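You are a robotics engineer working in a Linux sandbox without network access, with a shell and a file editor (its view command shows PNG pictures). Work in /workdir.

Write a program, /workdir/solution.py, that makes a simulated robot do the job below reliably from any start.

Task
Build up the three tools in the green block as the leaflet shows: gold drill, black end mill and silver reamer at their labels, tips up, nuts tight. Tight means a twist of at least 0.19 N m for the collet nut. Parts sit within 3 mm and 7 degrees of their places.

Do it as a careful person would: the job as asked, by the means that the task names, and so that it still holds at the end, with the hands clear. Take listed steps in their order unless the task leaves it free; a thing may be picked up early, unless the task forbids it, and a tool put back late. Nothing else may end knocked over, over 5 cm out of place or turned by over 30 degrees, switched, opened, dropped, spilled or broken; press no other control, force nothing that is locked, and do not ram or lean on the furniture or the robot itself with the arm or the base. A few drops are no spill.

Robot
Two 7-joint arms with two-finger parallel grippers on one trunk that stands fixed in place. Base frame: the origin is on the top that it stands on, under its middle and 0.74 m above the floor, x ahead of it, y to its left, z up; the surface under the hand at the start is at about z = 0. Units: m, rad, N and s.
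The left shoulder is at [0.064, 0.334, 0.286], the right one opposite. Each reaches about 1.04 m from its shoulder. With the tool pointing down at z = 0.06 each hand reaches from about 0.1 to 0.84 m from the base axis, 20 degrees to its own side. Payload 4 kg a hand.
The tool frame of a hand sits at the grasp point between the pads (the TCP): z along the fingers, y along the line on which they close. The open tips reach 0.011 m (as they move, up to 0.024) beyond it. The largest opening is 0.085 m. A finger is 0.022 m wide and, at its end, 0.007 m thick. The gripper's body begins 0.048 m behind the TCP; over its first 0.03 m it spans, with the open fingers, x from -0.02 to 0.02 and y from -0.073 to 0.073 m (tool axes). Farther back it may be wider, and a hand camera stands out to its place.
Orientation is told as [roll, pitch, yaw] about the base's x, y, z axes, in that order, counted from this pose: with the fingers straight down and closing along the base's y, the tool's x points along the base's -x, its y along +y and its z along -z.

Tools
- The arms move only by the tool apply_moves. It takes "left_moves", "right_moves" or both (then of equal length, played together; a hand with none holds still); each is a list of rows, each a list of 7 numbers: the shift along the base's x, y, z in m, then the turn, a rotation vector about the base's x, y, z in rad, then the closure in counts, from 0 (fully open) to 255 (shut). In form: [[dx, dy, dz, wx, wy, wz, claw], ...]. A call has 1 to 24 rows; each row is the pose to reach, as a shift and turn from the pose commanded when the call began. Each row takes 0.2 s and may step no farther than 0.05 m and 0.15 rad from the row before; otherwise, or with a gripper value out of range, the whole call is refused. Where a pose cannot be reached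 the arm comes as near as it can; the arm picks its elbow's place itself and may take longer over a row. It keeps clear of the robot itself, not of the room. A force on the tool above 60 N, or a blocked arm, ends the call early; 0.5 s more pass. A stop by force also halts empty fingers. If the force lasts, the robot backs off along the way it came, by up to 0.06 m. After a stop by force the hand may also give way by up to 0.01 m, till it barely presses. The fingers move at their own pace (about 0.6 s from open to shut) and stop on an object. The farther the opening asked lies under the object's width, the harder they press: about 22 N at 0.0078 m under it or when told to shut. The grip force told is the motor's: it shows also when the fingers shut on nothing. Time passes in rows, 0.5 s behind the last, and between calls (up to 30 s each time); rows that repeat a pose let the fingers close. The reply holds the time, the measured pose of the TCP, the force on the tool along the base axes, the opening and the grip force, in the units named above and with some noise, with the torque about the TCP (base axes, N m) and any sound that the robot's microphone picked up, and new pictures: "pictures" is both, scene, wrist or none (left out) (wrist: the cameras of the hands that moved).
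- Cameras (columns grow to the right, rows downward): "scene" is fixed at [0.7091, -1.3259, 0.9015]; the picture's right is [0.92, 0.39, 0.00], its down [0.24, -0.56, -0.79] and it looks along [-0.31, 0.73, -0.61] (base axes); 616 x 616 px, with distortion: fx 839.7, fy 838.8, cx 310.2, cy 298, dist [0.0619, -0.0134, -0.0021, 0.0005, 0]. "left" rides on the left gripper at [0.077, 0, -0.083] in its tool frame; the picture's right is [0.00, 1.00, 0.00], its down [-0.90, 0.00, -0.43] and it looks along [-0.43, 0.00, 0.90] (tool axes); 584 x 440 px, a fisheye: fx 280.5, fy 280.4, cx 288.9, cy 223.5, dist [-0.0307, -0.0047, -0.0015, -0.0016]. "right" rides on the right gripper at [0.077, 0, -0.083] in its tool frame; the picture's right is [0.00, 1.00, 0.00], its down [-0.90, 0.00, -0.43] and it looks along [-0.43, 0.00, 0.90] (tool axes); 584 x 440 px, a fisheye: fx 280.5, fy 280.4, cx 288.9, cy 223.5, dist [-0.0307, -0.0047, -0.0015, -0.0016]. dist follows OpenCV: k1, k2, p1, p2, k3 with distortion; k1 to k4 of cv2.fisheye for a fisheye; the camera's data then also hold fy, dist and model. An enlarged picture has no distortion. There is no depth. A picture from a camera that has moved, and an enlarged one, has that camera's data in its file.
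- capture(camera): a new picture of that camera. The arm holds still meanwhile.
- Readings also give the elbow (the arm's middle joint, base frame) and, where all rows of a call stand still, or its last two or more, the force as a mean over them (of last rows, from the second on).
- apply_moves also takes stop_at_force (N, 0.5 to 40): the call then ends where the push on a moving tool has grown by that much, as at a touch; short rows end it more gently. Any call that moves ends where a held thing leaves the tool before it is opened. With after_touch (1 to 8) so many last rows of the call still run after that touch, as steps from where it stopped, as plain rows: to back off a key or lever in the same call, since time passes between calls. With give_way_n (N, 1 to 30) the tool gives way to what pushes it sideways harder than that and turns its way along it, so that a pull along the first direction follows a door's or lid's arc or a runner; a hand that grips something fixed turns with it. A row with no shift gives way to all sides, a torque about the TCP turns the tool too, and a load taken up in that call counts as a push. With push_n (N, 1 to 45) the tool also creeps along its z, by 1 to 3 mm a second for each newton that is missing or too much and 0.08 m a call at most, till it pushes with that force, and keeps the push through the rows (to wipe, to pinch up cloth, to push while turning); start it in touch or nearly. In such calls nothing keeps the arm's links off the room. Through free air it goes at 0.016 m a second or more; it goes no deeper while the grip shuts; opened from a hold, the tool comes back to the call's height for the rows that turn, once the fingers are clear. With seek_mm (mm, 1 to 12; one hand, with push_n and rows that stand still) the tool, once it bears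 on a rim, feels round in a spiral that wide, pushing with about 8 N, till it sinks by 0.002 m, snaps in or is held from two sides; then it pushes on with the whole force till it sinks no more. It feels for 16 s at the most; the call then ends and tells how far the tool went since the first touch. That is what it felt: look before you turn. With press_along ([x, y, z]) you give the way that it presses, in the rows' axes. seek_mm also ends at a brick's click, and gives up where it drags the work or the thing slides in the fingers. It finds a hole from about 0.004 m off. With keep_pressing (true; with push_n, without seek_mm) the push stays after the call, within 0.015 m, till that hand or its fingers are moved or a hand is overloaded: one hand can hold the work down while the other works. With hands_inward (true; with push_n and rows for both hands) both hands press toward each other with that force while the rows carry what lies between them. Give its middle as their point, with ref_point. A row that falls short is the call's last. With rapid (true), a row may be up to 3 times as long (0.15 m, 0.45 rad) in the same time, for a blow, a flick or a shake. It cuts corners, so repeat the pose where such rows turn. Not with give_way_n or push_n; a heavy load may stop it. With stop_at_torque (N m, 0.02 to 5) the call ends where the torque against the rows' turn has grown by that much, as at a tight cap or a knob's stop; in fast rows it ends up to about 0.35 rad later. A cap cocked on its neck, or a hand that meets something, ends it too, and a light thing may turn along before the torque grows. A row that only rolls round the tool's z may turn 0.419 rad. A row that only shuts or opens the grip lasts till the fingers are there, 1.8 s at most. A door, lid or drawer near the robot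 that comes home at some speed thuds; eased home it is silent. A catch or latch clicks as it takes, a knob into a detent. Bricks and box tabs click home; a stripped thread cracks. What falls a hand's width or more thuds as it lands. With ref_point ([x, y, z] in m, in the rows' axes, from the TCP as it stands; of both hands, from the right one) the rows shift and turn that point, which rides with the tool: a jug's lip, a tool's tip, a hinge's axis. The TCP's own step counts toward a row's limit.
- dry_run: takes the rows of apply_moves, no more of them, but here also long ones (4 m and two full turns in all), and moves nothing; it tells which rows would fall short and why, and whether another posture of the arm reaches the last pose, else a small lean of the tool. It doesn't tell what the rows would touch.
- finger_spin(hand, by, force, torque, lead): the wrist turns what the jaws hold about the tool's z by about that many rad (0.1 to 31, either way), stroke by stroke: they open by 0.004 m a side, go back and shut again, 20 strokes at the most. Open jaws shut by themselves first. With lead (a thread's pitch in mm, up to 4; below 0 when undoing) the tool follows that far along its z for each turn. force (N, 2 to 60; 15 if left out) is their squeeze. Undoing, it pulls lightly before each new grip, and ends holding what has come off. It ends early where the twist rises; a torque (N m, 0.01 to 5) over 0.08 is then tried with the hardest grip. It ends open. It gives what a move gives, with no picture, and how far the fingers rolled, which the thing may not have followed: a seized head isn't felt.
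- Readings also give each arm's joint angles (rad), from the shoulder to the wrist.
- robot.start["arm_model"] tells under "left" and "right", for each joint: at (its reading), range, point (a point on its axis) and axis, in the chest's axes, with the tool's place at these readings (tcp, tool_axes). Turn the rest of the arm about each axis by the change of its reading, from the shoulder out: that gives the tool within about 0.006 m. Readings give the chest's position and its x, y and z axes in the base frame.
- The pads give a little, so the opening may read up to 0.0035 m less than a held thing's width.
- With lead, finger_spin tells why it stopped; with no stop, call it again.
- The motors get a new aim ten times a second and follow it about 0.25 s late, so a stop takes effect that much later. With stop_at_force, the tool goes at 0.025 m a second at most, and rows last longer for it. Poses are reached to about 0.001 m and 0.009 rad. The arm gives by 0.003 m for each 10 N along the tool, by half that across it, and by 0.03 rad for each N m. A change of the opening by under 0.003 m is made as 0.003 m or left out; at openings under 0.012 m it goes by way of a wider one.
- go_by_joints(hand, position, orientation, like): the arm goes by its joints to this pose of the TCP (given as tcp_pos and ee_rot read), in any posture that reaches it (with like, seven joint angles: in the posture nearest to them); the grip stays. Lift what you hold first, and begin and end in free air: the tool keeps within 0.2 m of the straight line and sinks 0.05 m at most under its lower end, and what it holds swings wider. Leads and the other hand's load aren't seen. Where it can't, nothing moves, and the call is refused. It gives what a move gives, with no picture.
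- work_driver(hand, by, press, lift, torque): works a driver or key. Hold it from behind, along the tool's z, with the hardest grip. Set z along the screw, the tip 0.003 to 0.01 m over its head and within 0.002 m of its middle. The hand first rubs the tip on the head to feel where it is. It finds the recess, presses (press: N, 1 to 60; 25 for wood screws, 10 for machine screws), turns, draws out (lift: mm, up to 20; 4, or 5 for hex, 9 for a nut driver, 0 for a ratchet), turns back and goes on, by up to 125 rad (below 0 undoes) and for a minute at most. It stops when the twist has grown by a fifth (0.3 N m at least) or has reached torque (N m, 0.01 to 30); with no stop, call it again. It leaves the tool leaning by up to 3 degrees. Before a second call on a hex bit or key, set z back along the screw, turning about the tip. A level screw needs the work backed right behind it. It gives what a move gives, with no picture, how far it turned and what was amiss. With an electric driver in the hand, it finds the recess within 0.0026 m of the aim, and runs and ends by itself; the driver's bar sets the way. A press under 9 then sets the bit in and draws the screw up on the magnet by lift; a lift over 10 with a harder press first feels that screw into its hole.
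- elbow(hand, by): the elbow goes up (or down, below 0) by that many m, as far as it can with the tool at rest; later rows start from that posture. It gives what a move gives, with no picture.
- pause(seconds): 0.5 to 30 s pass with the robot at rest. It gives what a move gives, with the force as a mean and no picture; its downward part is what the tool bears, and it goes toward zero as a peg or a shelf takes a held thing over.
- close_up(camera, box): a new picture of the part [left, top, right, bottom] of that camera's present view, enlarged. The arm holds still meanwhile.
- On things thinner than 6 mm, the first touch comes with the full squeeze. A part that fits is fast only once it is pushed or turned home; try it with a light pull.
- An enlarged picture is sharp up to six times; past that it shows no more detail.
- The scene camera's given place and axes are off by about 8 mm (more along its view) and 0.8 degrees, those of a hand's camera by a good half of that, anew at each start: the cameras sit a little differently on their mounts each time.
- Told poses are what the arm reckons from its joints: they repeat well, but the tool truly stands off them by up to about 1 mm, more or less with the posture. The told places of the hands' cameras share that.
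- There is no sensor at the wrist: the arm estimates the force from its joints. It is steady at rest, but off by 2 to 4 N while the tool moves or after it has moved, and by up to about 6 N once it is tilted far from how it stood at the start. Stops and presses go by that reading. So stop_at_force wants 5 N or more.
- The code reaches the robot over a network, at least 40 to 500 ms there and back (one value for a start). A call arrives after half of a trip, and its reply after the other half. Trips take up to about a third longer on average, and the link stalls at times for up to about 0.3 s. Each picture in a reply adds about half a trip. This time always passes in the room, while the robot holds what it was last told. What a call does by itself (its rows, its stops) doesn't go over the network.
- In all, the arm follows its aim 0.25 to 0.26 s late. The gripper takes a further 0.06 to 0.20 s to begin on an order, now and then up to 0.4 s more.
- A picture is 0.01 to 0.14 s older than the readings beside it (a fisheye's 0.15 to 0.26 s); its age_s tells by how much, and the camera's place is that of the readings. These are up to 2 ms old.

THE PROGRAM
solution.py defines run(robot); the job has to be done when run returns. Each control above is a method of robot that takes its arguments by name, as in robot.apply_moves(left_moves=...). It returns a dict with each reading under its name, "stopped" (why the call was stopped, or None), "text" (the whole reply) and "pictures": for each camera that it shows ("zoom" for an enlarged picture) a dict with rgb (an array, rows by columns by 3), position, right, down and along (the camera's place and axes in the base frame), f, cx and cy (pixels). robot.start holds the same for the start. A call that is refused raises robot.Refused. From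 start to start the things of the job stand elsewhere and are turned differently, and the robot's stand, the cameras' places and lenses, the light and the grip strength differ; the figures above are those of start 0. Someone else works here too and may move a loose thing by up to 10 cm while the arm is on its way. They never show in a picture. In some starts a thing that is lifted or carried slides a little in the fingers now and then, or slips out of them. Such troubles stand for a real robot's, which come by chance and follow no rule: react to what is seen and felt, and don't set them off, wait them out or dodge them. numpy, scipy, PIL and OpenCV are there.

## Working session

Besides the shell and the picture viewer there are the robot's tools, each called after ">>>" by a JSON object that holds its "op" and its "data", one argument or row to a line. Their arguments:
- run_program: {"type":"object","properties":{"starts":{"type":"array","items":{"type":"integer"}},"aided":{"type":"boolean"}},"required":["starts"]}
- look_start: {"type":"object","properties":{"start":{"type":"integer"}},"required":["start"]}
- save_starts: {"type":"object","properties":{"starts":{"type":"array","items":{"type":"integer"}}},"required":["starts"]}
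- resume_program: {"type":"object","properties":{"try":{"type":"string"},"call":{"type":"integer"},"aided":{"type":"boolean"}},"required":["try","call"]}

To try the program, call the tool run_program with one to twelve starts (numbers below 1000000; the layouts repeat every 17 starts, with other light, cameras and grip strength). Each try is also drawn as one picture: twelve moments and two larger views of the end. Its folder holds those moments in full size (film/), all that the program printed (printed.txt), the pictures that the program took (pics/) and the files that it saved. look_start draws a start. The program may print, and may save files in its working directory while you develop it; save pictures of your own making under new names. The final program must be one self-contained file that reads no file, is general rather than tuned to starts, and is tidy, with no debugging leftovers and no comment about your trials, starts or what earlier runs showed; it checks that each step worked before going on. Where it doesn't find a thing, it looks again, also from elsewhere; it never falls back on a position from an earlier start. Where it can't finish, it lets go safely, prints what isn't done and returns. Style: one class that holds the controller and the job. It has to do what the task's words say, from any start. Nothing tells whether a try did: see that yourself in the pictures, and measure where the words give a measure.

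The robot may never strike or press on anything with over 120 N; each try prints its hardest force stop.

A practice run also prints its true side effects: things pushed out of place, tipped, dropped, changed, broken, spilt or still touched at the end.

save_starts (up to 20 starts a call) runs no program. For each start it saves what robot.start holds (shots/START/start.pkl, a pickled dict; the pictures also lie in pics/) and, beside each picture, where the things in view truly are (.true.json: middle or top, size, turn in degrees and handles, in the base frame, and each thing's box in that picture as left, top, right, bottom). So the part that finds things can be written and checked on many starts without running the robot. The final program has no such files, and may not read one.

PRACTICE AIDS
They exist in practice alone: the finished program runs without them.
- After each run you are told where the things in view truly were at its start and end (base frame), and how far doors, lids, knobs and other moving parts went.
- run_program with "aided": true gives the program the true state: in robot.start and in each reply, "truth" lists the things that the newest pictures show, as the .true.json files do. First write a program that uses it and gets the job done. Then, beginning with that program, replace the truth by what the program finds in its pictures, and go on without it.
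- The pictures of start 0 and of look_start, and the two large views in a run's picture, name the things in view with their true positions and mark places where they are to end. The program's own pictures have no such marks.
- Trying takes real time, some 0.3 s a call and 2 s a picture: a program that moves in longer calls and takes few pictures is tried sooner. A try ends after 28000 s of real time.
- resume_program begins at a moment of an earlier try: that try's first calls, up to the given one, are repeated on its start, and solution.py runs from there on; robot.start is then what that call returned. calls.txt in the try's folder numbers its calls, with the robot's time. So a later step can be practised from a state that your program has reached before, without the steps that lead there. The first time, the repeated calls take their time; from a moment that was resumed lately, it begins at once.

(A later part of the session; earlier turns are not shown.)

View /tmp/m.png

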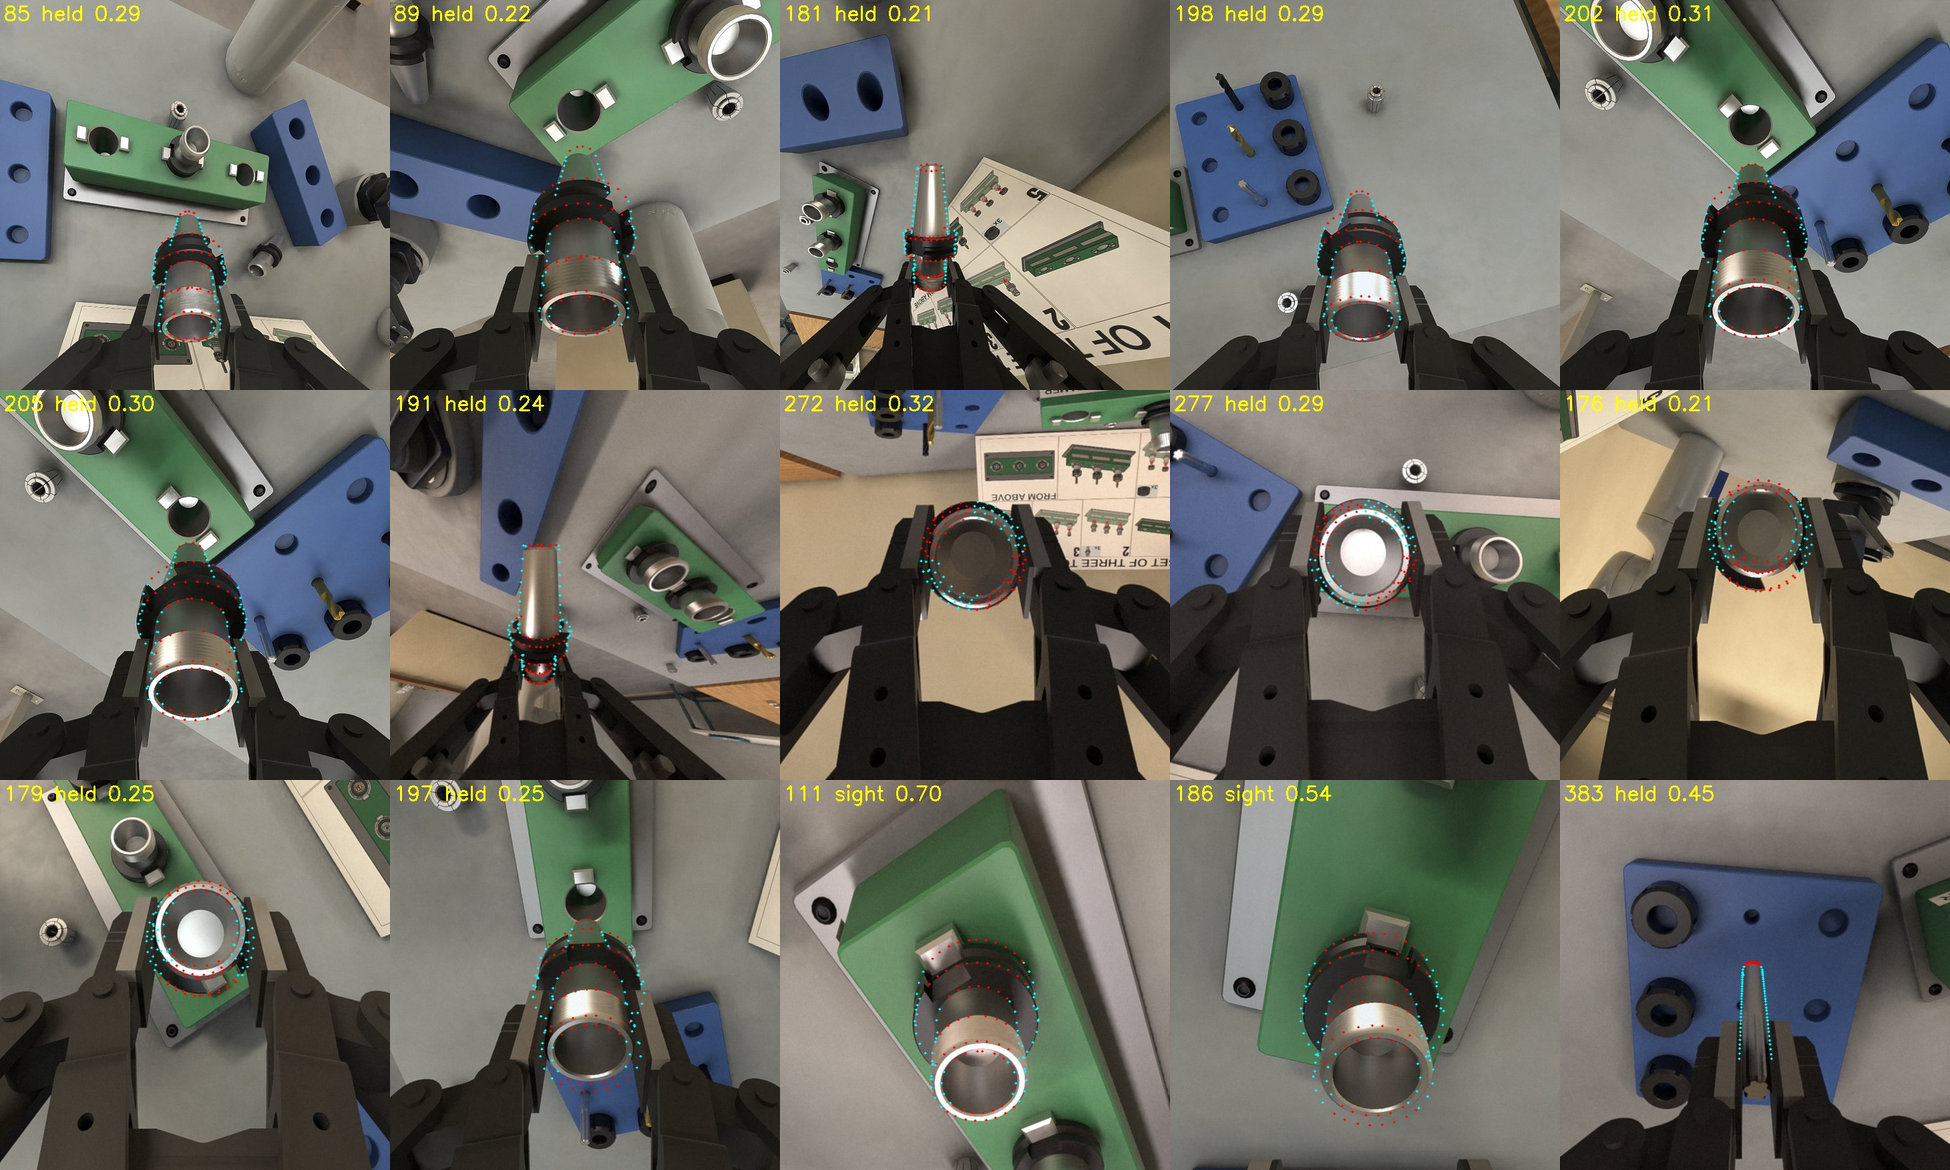

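```bash
cd /workdir; ls; ls dev dev/parts; wc -l dev/parts/*; cat dev/cfg.py; cat dev/build.sh 2>/dev/null || cat build.sh
```

```text
build.sh
dev
mont.py
pics
runs
shots
show.sh
solution.py
start0
dev:
__pycache__
cal.pkl
cfg.py
common.py
ed.py
fix.pkl
lay.py
lib.py
m1.py
m2.py
m3.py
m4.py
meas.py
mock.py
o1.txt
o2.txt
p1.py
p10.py
p11.py
p12.py
p13.py
p14.py
p2.py
p3.py
p4.py
p5.py
p6.py
p7.py
p8.py
p9.py
parts
q.py
q2.py
q3.py
st.py
t_motion.py
t_post.py
v1.py
x0.npy

dev/parts:
a_head.py
b_geom.py
c_vision.py
d_find.py
e_job.py
z_dev.py
   69 dev/parts/a_head.py
  138 dev/parts/b_geom.py
  266 dev/parts/c_vision.py
  151 dev/parts/d_find.py
  723 dev/parts/e_job.py
  117 dev/parts/z_dev.py
 1464 total
NOTIGHT=1; KEEP=1; NOMEAS=1
#!/bin/bash
cd /workdir
if [ "$1" = final ]; then cat dev/parts/[a-e]_*.py > solution.py; else cat dev/parts/[a-e]_*.py dev/parts/z_dev.py > solution.py; fi
python3 -c "import ast;ast.parse(open('solution.py').read())" && wc -l solution.py
```

```bash
cd /workdir/dev; cat parts/a_head.py parts/b_geom.py
```

```text
"""Builds up a drill, an end mill and a reamer in the green block: chucks, then collets, then cutters, then nuts.

The hand camera surveys the bench and is calibrated on the block's sockets. Parts are found by fitting their
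outlines to the pictures. Each part is looked at before it is taken, in the hand, and once it is in its place.
"""
from copy import copy
from functools import lru_cache
from itertools import islice, permutations
from types import SimpleNamespace

import cv2
import numpy as np
from PIL import Image, ImageDraw, ImageFont
from scipy.optimize import least_squares
from scipy.spatial.transform import Rotation

UP = np.array([0.0, 0.0, 1.0])

# The robot. A pose is [x, y, z, roll, pitch, yaw], as the robot tells it.
FINGERS_DOWN = np.diag([-1.0, 1.0, -1.0])
SHOULDERS = {"left": np.array([0.06, 0.33, 0.286]), "right": np.array([0.06, -0.33, 0.286])}
UPPER_ARM, FOREARM, WRIST_TO_TCP = 0.421, 0.3145, 0.3095
JOINT_RANGES = np.array([[-2.8, -1.0, 0.5, -1.9, 0.15, -2.85], [2.8, 2.0, 2.51, 1.9, 1.92, 2.85]])
JOINT_SWEEPS = np.array([0.5, 0.5, 0.4, 0.25, 0.35, 0.1])  # about how far each radian moves the hand
FULL_OPENING, METRES_PER_COUNT = 0.0853, 0.000336
PALM_DEPTH = 0.048
CAMERA_PLACE = np.array([0.077, 0.0, -0.083])
CLEAR_SIGHT = np.array([-0.259, 0.0, 0.966])  # from the camera, past the finger tips
TRAVEL_HEIGHT = 0.115  # above every part that stands on the bench
PLAY = 0.011  # by how much the fingers open wider than a part
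MOST_LEAN = 1.25  # of a hand that takes or places a part
HEADINGS = np.radians(np.arange(0, 360, 10))

# The fixtures. The block's x runs along its row of sockets, with the labels on the side of -y.
BLOCK, PLATE = (0.268, 0.072, 0.063), (0.29, 0.122, 0.008)
PARTS_STAND, CHUCK_STAND = (0.176, 0.204, 0.024), (0.076, 0.23, 0.056)
LEAFLET = (0.42, 0.138, 0.265)
SOCKET_PITCH, SOCKET_RADIUS, KEY_HEIGHT = 0.095, 0.0172, 0.008
LABEL_HEIGHT = 0.040
LABELS = {"drill": "T0 TWIST DRILL", "mill": "T0 END MILL", "reamer": "T0 REAMER"}
CUTTER_HOLE = 0.018
THREAD_PITCH, THREAD_LENGTH, TIGHT = 0.0015, 0.006, 0.19

# Where the survey looks from: x and y in the block's frame, x away from the arm, and the turn of the wrist.
STATIONS = [(0.42, 0.02, -110), (0.25, -0.12, -130), (0.1, 0.08, -50), (0.02, -0.02, 20), (-0.12, 0.08, 70),
            (-0.28, -0.06, 110), (-0.33, 0.1, 40)]

# The parts, all round.
#   profile: (height, radius) from the foot up and over the top face
#   rests:   (tilt, height of the middle) of the ways it can rest on a flat top
#   grip:    the height on it that the pads take; depths: how far behind the finger tips that may lie
#   seat:    the height of its foot when it is in place; rim: the top of what it is set into
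KINDS = {
    "chuck": SimpleNamespace(
        profile=[(0, 0.009), (0.048, 0.0159), (0.048, 0.023), (0.064, 0.023), (0.064, 0.015), (0.084, 0.015),
                 (0.084, 0.016), (0.098, 0.016), (0.098, 0.0125)],
        rests=[(0, 0.049), (1.274, 0.0218), (1.571, 0.023)], grip=0.091, depths=(0.02, 0.012, 0.006),
        seat=0.014, rim=0.061),
    "collet": SimpleNamespace(
        profile=[(0, 0.009), (0.027, 0.0125), (0.0305, 0.0125), (0.0305, 0.0087), (0.035, 0.0087), (0.035, 0.0055)],
        rests=[(0, 0.0175), (1.44, 0.0111)], grip=0.0285, depths=(0.008, 0.005, 0.002), seat=0.088, rim=0.112),
    "nut": SimpleNamespace(
        profile=[(0, 0.021), (0.022, 0.021), (0.022, 0.0098)],
        rests=[(0, 0.011)], grip=0.014, depths=(0.011, 0.007, 0.003), seat=0.108, rim=0.078),
    **{name: SimpleNamespace(
        profile=[(0, 0.005), (length, 0.005)],
        rests=[(0, length / 2 - CUTTER_HOLE)], grip=0.056, depths=(0.01, 0.004), seat=0.088, rim=0.123)
       for name, length in (("drill", 0.076), ("mill", 0.070), ("reamer", 0.080))},
}


# ---------------------------------------------------------------- geometry

def unit(v):
    return v / (np.linalg.norm(v, axis=-1, keepdims=True) + 1e-12)


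def wrap(angle, period=2 * np.pi):
    return (angle + period / 2) % period - period / 2


def grid(*values):
    """Every combination of the values, one to a row."""
    return np.stack(np.meshgrid(*values, indexing="ij"), -1).reshape(-1, len(values))


def about_z(angle):
    return Rotation.from_rotvec(np.multiply.outer(angle, UP)).as_matrix()


def about_y(angle):
    return Rotation.from_rotvec(np.multiply.outer(angle, [0, 1, 0])).as_matrix()


def frame_along(axis, towards=(0.6, 0.8, 1e-3)):
    """Axes, as columns, with z along the axis and x as near to the other direction as can be."""
    y = unit(np.cross(axis, towards) + 1e-9)
    return np.stack([np.cross(y, axis), y, np.broadcast_to(axis, y.shape)], -1)


def on_bench(place, points):
    """Takes points from the frame of a fixture that stands at [x, y, yaw] into the base frame."""
    return np.asarray(points) @ about_z(place[2]).T + place * [1, 1, 0]


def tool_axes(poses):
    return Rotation.from_euler("xyz", np.asarray(poses)[..., 3:]).as_matrix() @ FINGERS_DOWN


def poses_holding(point, target, angles):
    """Poses with these [roll, pitch, yaw] that bring a point of the tool frame onto the target."""
    poses = np.concatenate([np.zeros_like(angles), angles], -1)
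    poses[..., :3] = target - (tool_axes(poses) @ np.asarray(point)[..., None])[..., 0]
    return poses


def raised(poses, height):
    return poses + np.multiply.outer(height, [0, 0, 1, 0, 0, 0])


def tip_reach(opening):
    """How far the finger tips stand beyond the TCP: the fingers swing on links."""
    return np.sqrt(0.0572 ** 2 - (opening / 2 - 0.005) ** 2) - 0.033


def hand_spheres(opening):
    """Rows of [x, y, z, radius] in the tool frame that fill the gripper, its camera and the wrist."""
    y, z = opening / 2, tip_reach(opening)
    finger = [(x, y + dy, z - 0.001, 0.001) for x in (-0.010, 0.010) for dy in (0.001, 0.006)]
    finger += [(x, y + 0.004, z - dz, 0.0045) for x in (-0.007, 0, 0.007) for dz in (0.0045, 0.013)]
    finger += [(x, y + 0.007, z - dz, 0.008) for x in (-0.004, 0.004) for dz in (0.023, 0.034)]
    knuckle = np.array([(0, y + 0.014, z - 0.051, 0.018), (0, 0.046 + 0.3 * y, -0.075, 0.019)])
    finger = np.vstack([finger, knuckle, knuckle.mean(0)])
    body = [(0, -0.016, -0.076, 0.028), (0, 0.016, -0.076, 0.028), (-0.038, 0, -0.1, 0.022),
            (0.081, 0, -0.099, 0.022), (0.052, 0, -0.11, 0.02), (0, 0, -0.11, 0.041), (0, 0, -0.14, 0.043)]
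    body += [(0.055, side, -0.151, 0.025) for side in (-0.027, 0, 0.027)]
    body += [(0, 0, -back, 0.048) for back in (0.175, 0.21, 0.245, 0.28, 0.315)]
    return np.vstack([finger, finger * [1, -1, 1, 1], body])


def sphere_centres(spheres, poses):
    return poses[..., None, :3] + spheres[:, :3] @ np.swapaxes(tool_axes(poses), -1, -2)


def lowest(spheres, poses):
    return (sphere_centres(spheres, poses)[..., 2] - spheres[:, 3]).min(-1)


def box(centre, axes, size):
    """Distance function of a box whose edges lie along the columns of axes."""
    def distance(points):
        beyond = np.abs((points - centre) @ axes) - np.asarray(size) / 2
        return np.linalg.norm(np.maximum(beyond, 0), axis=-1) + np.minimum(beyond.max(-1), 0)
    return distance


def slab(place, size):
    """Distance function of a box that stands on the bench at [x, y, yaw]."""
    return box(on_bench(place, size[2] / 2 * UP), about_z(place[2]), size)


def slope(place, width):
    """Distance function of the leaning leaflet, with its front edge at [x, y, yaw], and of what is behind it."""
    face = np.array(LEAFLET) * [0, 1, 1]
    axes = frame_along(unit(face), (1, 0, 0))
    return box(on_bench(place, face / 2 + 0.1 * axes[:, 1]), about_z(place[2]) @ axes,
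               [width, 0.21, np.linalg.norm(face) + 0.01])


def cylinder(start, end, radius):
    """Distance function of a cylinder with flat ends."""
    start, end = np.asarray(start, float), np.asarray(end, float)

    def distance(points):
        offset = points - (start + end) / 2
        along = offset @ unit(end - start)
        out = np.sqrt(np.maximum((offset ** 2).sum(-1) - along ** 2, 0)) - radius
        past = np.abs(along) - np.linalg.norm(end - start) / 2
        return np.hypot(np.maximum(out, 0), np.maximum(past, 0)) + np.minimum(np.maximum(out, past), 0)
    return distance


def joints_of(shoulder, poses):
    """The arm with its elbow up and its third joint at 0: the other six angles, as the left arm counts them."""
    axes = tool_axes(poses)
    x, y, z = np.moveaxis(poses[..., :3] - WRIST_TO_TCP * axes[..., 2] - shoulder, -1, 0)
    bend = np.arccos(np.clip((x * x + y * y + z * z - UPPER_ARM ** 2 - FOREARM ** 2) / (2 * UPPER_ARM * FOREARM), -1, 1))
    lean = np.arctan2(np.hypot(x, y), z) - np.arctan2(FOREARM * np.sin(bend), UPPER_ARM + FOREARM * np.cos(bend))
    bearing = np.arctan2(y, x)
    hand = np.swapaxes(about_z(bearing) @ about_y(lean + bend), -1, -2) @ axes
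    return np.stack([-bearing, lean, bend, np.arctan2(hand[..., 1, 2], hand[..., 0, 2]),
                     np.arccos(hand[..., 2, 2].clip(-1, 1)), np.arctan2(-hand[..., 2, 1], hand[..., 2, 0])], -1)


def poses_of(shoulder, joints):
    """The poses of the tool for such angles, and the places of the elbow."""
    upper_arm = about_z(-joints[..., 0]) @ about_y(joints[..., 1])
    forearm = upper_arm @ about_y(joints[..., 2])
    axes = forearm @ about_z(joints[..., 3]) @ about_y(joints[..., 4]) @ about_z(joints[..., 5] + np.pi)
    elbows = shoulder + UPPER_ARM * upper_arm[..., 2]
    places = elbows + FOREARM * forearm[..., 2] + WRIST_TO_TCP * axes[..., 2]
    return np.concatenate([places, Rotation.from_matrix(axes @ FINGERS_DOWN).as_euler("xyz")], -1), elbows


def room_of(joints):
    """How far the joints are from the ends of their working range, in about the metres that this is worth."""
    return (np.minimum(joints - JOINT_RANGES[0], JOINT_RANGES[1] - joints) * [0.3, 0.3, 0.3, 0.1, 0.1, 0.1]).min(-1)
```

```bash
cd /workdir/dev; cat parts/c_vision.py
```

```text
# ---------------------------------------------------------------- pictures

def make_view(picture, mount=np.zeros(6), hand=()):
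    """A picture with its camera. What the spheres in hand cover is marked as unseen."""
    left, _, right = np.linalg.svd([picture["right"], picture["down"], picture["along"]])
    view = SimpleNamespace(rgb=picture["rgb"], told=(np.array(picture["position"]), left @ right), edges={},
                           focal=np.array([picture["f"], picture.get("fy", picture["f"])]),
                           centre=np.array([picture["cx"], picture["cy"]]),
                           fisheye=picture["dist"] if picture.get("model") == "fisheye" else None)
    set_mount(view, mount)
    view.seen = np.ones(view.rgb.shape[:2], np.float32)
    if view.fisheye is not None:
        rows, columns = np.indices(view.seen.shape)
        view.seen[np.hypot(columns - view.centre[0], rows - view.centre[1]) > view.focal[0]] = 0
    for *centre, radius in hand:
        if (centre - view.eye) @ view.axes[2] > 1.5 * radius:
            ring = about_z(np.linspace(0, 2 * np.pi, 12))[:, 0] @ frame_along(unit(centre - view.eye)).T
            cv2.fillConvexPoly(view.seen, project(view, centre + (radius + 0.002) * ring).astype(np.int32), 0)
    return view


def set_mount(view, mount):
    """Corrects the told place of a camera by a shift and a turn in its own axes."""
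    eye, axes = view.told
    view.eye, view.axes = eye + mount[:3] @ axes, Rotation.from_rotvec(mount[3:]).as_matrix() @ axes


def project(view, points):
    local = (points - view.eye.astype(points.dtype)) @ view.axes.T.astype(points.dtype)
    if view.fisheye is None:
        scale = 1 / np.maximum(local[..., 2], 1e-3)
    else:
        off_axis = np.hypot(local[..., 0], local[..., 1]) + 1e-9
        angle = np.minimum(np.arctan2(off_axis, local[..., 2]), 1.4)
        scale = angle * np.polyval(np.array([*view.fisheye[::-1], 1], points.dtype), angle * angle) / off_axis
    return local[..., :2] * scale[..., None] * view.focal.astype(points.dtype) + view.centre.astype(points.dtype)


def read_pixels(image, pixels):
    flat = pixels.reshape(-1, 2).astype(np.float32)
    padded = np.pad(flat, ((0, -len(flat) % 1024), (0, 0))).reshape(-1, 1024, 2)
    values = cv2.remap(image, padded, None, cv2.INTER_LINEAR)
    return values.reshape(-1, *image.shape[2:])[:len(flat)].reshape(pixels.shape[:-1] + image.shape[2:])


def agreement(views, images, points):
    """The mean of the views' images at these points in space, over the views that see them."""
    total = count = 0
    for view, image in zip(views, images):
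        pixels = project(view, points)
        seen = read_pixels(view.seen, pixels)
        total, count = total + seen * read_pixels(image, pixels), count + seen
    return total / np.maximum(count, 1)


def carving(views, images, points):
    """Like agreement, but over the three views that give least, so that what is only in line with a thing fades."""
    values = [np.where(read_pixels(view.seen, pixels) > 0.99, read_pixels(image, pixels), np.nan)
              for view, image in zip(views, images) for pixels in [project(view, points)]]
    return np.nansum(np.sort(values, axis=0)[:3], axis=0) / 3


def colour_lead(view, channel):
    """From 0 to 1: how clearly one of red, green and blue leads the other two."""
    rgb = cv2.GaussianBlur(view.rgb.astype(np.float32), (0, 0), 0.7)
    lead = (rgb[..., channel] - np.delete(rgb, channel, -1).max(-1)) / (rgb[..., channel] + 10)
    return np.clip(lead / 0.25, 0, 1)


def paleness(view):
    """The logarithm of the picture's whiteness, without its thin dark print."""
    return 2 * np.log(cv2.morphologyEx(view.rgb.min(-1), cv2.MORPH_CLOSE, np.ones((7, 7))) + np.float32(20))


def edge_field(view, blur):
    """Sharp edges as vectors of twice their angle, about 1 long whatever their contrast; blur is in radians."""
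    if blur not in view.edges:
        focal = view.focal[0]
        sharp = max(0.7, 0.0006 * focal)
        image = cv2.GaussianBlur(np.log(view.rgb.astype(np.float32) + 20), (0, 0), sharp)
        image -= cv2.GaussianBlur(image, (0, 0), 4 * sharp)
        dx, dy = (cv2.Sobel(image, cv2.CV_32F, i, 1 - i, scale=sharp / 8) for i in (1, 0))
        field = np.stack([(dx * dx - dy * dy).mean(-1), 2 * (dx * dy).mean(-1)], -1)
        strength = (dx * dx + dy * dy).mean(-1)
        reach = 2 * int(2 * sharp) + 1
        field *= (view.seen / (cv2.dilate(strength, np.ones((reach, reach))) + 0.011 ** 2))[..., None]
        view.edges[blur] = cv2.GaussianBlur(field, (0, 0), blur * focal) * np.float32(np.hypot(1, blur * focal / sharp))
    return view.edges[blur]


def clutter(view):
    """How thickly the edges lie, as they do round a small part."""
    return cv2.GaussianBlur(np.linalg.norm(edge_field(view, 0.002), axis=-1), (0, 0), 0.02 * view.focal[0])


def in_sight(kind, points, sight):
    """Which points, in a thing's own frame, its body leaves open to view from this direction."""
    rays = points + np.multiply.outer(np.geomspace(0.001, 0.08, 24), np.broadcast_to(sight, points.shape))
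    wall = np.interp(rays[..., 2], *np.transpose(KINDS[kind].profile), left=0, right=0)
    return ~(np.hypot(rays[..., 0], rays[..., 1]) < wall - 0.0003).any(0)


@lru_cache(maxsize=None)
def contours(kind, hidden, count):
    """The edges that show on a thing whose lowest part is hidden, as pairs of neighbouring points: so many across
    it, then as many along it. One set for every 4 degrees between its axis and the camera, which is towards +x."""
    profile = np.array(KINDS[kind].profile)
    rings = np.abs(np.diff(np.arctan2(*np.diff(profile, axis=0).T), prepend=np.inf, append=np.inf)) > 0.3
    rings[-1] = kind not in LABELS  # a fluted tip shows none
    points, tangents = [], []
    for height, radius in [*profile[rings], *[(hidden, np.interp(hidden, *profile.T))] * bool(hidden)]:
        ring = about_z(np.arange(0, 2 * np.pi, 0.0005 / radius))
        points.append(ring[:, :, 0] * radius + height * UP)
        tangents.append(ring[:, :, 1])
    for low, high in zip(profile, profile[1:]):
        side = np.linspace(low, high, int((high[0] - low[0]) / 0.0005))
        for sign in (-1, 1):
            points.append(np.c_[0 * side[:, 0], sign * side[:, 1], side[:, 0]])
            tangents.append(np.tile(unit(np.array([0, sign * (high[1] - low[1]), high[0] - low[0]])), (len(side), 1)))
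    points, tangents = np.vstack(points), np.vstack(tangents)
    table = []
    for angle in np.radians(np.arange(0, 181, 4)):
        sight = np.array([np.sin(angle), 0, np.cos(angle)])
        extent = np.linalg.norm(np.cross(tangents, sight), axis=1)
        shown = extent * in_sight(kind, points, sight) * (points[:, 2] >= hidden)
        crosswise = np.abs(tangents[:, 1]) > 0.7 * extent
        lengths = [np.cumsum(shown * group + 1e-9) for group in (crosswise, ~crosswise)]
        chosen = np.hstack([np.searchsorted(run, (np.arange(count) + 0.5) / count * run[-1]) for run in lengths])
        table.append([points[chosen], points[chosen] + 0.0005 * tangents[chosen]])
    return np.array(table, np.float32)


def edge_match(view, points, onward, blur):
    """How well the picture's edges run from each point towards its onward neighbour, from -1 to 1."""
    pixels = project(view, points)
    run = project(view, onward) - pixels
    x, y = run[..., 0], run[..., 1]
    field = read_pixels(edge_field(view, blur), pixels)
    return (field[..., 0] * (y * y - x * x) - field[..., 1] * 2 * x * y) / (x * x + y * y + 1e-9)


def outline_match(kind, feet, axes, view, blur, hidden=0.0, count=64):
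    """How well a thing's outline lies on the picture's edges, for each of many places and directions."""
    sight = unit(view.eye - feet - axes * length_of(kind) * 0.7)
    steps = np.rint(np.degrees(np.arccos(np.clip((sight * axes).sum(-1), -1, 1))) / 4).astype(int)
    frames = frame_along(axes, sight).transpose(0, 2, 1).astype(np.float32)
    points = contours(kind, hidden, count)[steps] @ frames[:, None] + feet[:, None, None].astype(np.float32)
    across, along = edge_match(view, points[:, 0], points[:, 1], blur).reshape(-1, 2, count).mean(-1).T
    return (across + along) / 2 - 0.3 * np.abs(across - along)


def maximise(score, spread, rounds=6, tries=160):
    """The offset with the best score, by drawing offsets ever closer round the best ones so far."""
    random = np.random.default_rng(0)
    mean, shape = np.zeros(len(spread)), np.diag(spread)
    for _ in range(rounds):
        drawn = np.vstack([mean, mean + random.standard_normal((tries, len(shape))) @ shape])
        best = drawn[np.argsort(-score(drawn))[:tries // 10]]
        mean = best[:4].mean(0)
        shape = np.linalg.qr(np.vstack([(best - mean) / np.sqrt(len(best)), 0.25 * shape]), mode="r")
    return mean


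def find_block(views, level):
    """The block's [x, y, yaw], roughly, from the largest green patch; None if there is none."""
    points = grid(np.arange(-0.2, 0.9, 0.004), np.arange(-0.8, 0.8, 0.004), [BLOCK[2]]).reshape(275, 400, 3)
    green = np.uint8(agreement(views, [colour_lead(view, 1) for view in views], points) > level)
    green = cv2.morphologyEx(cv2.morphologyEx(green, cv2.MORPH_OPEN, np.ones((2, 2))), cv2.MORPH_CLOSE, np.ones((5, 5)))
    count, labels, stats, _ = cv2.connectedComponentsWithStats(green)
    if count < 2 or stats[1:, 4].max() < 300:
        return None
    centre, size, angle = cv2.minAreaRect(np.float32(points[labels == 1 + stats[1:, 4].argmax()][:, :2]))
    yaw = np.radians(angle + 90 * (size[0] < size[1]))
    outward = centre - SHOULDERS["left" if centre[1] > 0 else "right"][:2]
    return np.array([*centre, yaw + np.pi * (about_z(yaw)[:2, 1] @ outward < 0)])


def sockets_of(block):
    return on_bench(block, [[step * SOCKET_PITCH, 0, BLOCK[2]] for step in (-1, 0, 1)])


def find_socket(view, centre, yaw, reach):
    """The pixel of a socket's middle, from the green round its steel rim, or None."""
    green = colour_lead(view, 1)
    spokes = about_z(yaw + np.radians(np.r_[40:141:5, 220:321:5]))[:, :, 0]

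    def green_at(shifts, radius):
        return read_pixels(green, project(view, centre + np.c_[shifts, 0 * shifts[:, 0]][:, None] + radius * spokes))

    def contrast(shifts, band):
        return (green_at(shifts, SOCKET_RADIUS + band) - green_at(shifts, SOCKET_RADIUS - band)).mean(-1)

    if read_pixels(view.seen, project(view, centre + SOCKET_RADIUS * spokes)).mean() < 0.85:
        return None
    shifts = grid(*[np.arange(-reach, reach, 0.0008)] * 2)
    shift = shifts[np.argmax(contrast(shifts, 0.001) + contrast(shifts, 0.003) + contrast(shifts, 0.006))]
    shift = shift + maximise(lambda more: contrast(shift + more, 0.0005), [0.0006] * 2, 4, 60)
    return project(view, centre + [*shift, 0]) if contrast(shift[None], 0.001)[0] > 0.3 else None


def calibrate(views, block, mount):
    """The block's [x, y, yaw] and the camera's mount that bring the sockets together in all views."""
    values = np.r_[block, mount]

    def misfit(values):
        sockets, errors = sockets_of(values[:3]), []
        for view, index, pixel in sightings:
            set_mount(view, values[3:])
            errors += [*(project(view, sockets[index]) - pixel) / view.focal * 300]
        return np.r_[errors, values[3:6] * 30, values[6:] * 15]

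    for reach in (0.018, 0.004):
        sightings = [(view, index, pixel) for view in views for index, socket in enumerate(sockets_of(values[:3]))
                     if (pixel := find_socket(view, socket, values[2], reach)) is not None]
        if len(sightings) < 6:
            raise RuntimeError("the block's sockets can't be made out")
        values = least_squares(misfit, values, loss="cauchy", f_scale=reach * 100, x_scale=0.001).x
        for view in views:
            set_mount(view, values[3:])
    return values[:3], values[3:]


def fit_panel(views, images, middle, across, along, guesses):
    """[x, y, yaw] and contrast of a rectangular face that is bright in the images, starting from the best guess.
    The face is given by its middle and its two half sides, in the thing's own frame."""
    t = np.linspace(-0.95, 0.95, 10)[:, None]
    sides = [(out, run) for out, run in ((across, along), (along, across)) for out in (out, -np.array(out))]
    border = np.vstack([np.add(middle, out) + t * run for out, run in sides])
    outward = np.vstack([unit(out + 0 * t) for out, _ in sides])

    def contrast(places, band):
        turned = np.stack([border - band * outward, border + band * outward])[:, None] @ about_z(-places[:, 2])
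        points, total = (turned + (places * [1, 1, 0])[:, None]).astype(np.float32), 0
        for view, image in zip(views, images):
            pixels = project(view, points)
            inside, outside = read_pixels(image, pixels)
            total = total + np.clip(inside - outside, -0.7, 0.7) * read_pixels(view.seen, pixels).min(0)
        return total.mean(-1) / len(views)

    place = guesses[np.argmax(contrast(guesses, 0.02))]
    for band in (0.012, 0.004):
        place = place + maximise(lambda more: contrast(place + more, band), [band, band, 8 * band], 4)
    return place, contrast(place[None], 0.008)[0]


def read_label(view, block, x):
    """How well each of the labels' words matches the print on the block's side at this x."""
    heights, alongs = grid(np.linspace(0.012, -0.012, 49), np.linspace(-0.043, 0.043, 173)).T
    points = on_bench(block, np.c_[x + alongs, 0 * alongs - BLOCK[1] / 2, LABEL_HEIGHT + heights])
    grey = cv2.GaussianBlur(view.rgb.mean(-1).astype(np.float32), (0, 0), 1)
    ink = cv2.morphologyEx(read_pixels(grey, project(view, points)).reshape(49, 173), cv2.MORPH_BLACKHAT, np.ones((9, 9)))
    matches = []
    for words in LABELS.values():
        sheet = Image.new("L", (900, 120))
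        ImageDraw.Draw(sheet).text((10, 10), words, 255, ImageFont.load_default(70), stroke_width=2)
        sheet = sheet.crop(sheet.getbbox())
        sheet = np.float32(sheet.resize((139, round(139 * sheet.height / sheet.width)), Image.LANCZOS))
        matches.append(cv2.matchTemplate(ink, cv2.GaussianBlur(sheet, (0, 0), 1), cv2.TM_CCOEFF_NORMED).max())
    return np.array(matches)


def best_pairing(scores):
    """For each row, a column of its own, so that the scores add up to the most."""
    return max(permutations(range(len(scores))), key=lambda columns: scores[range(len(scores)), columns].sum())
```

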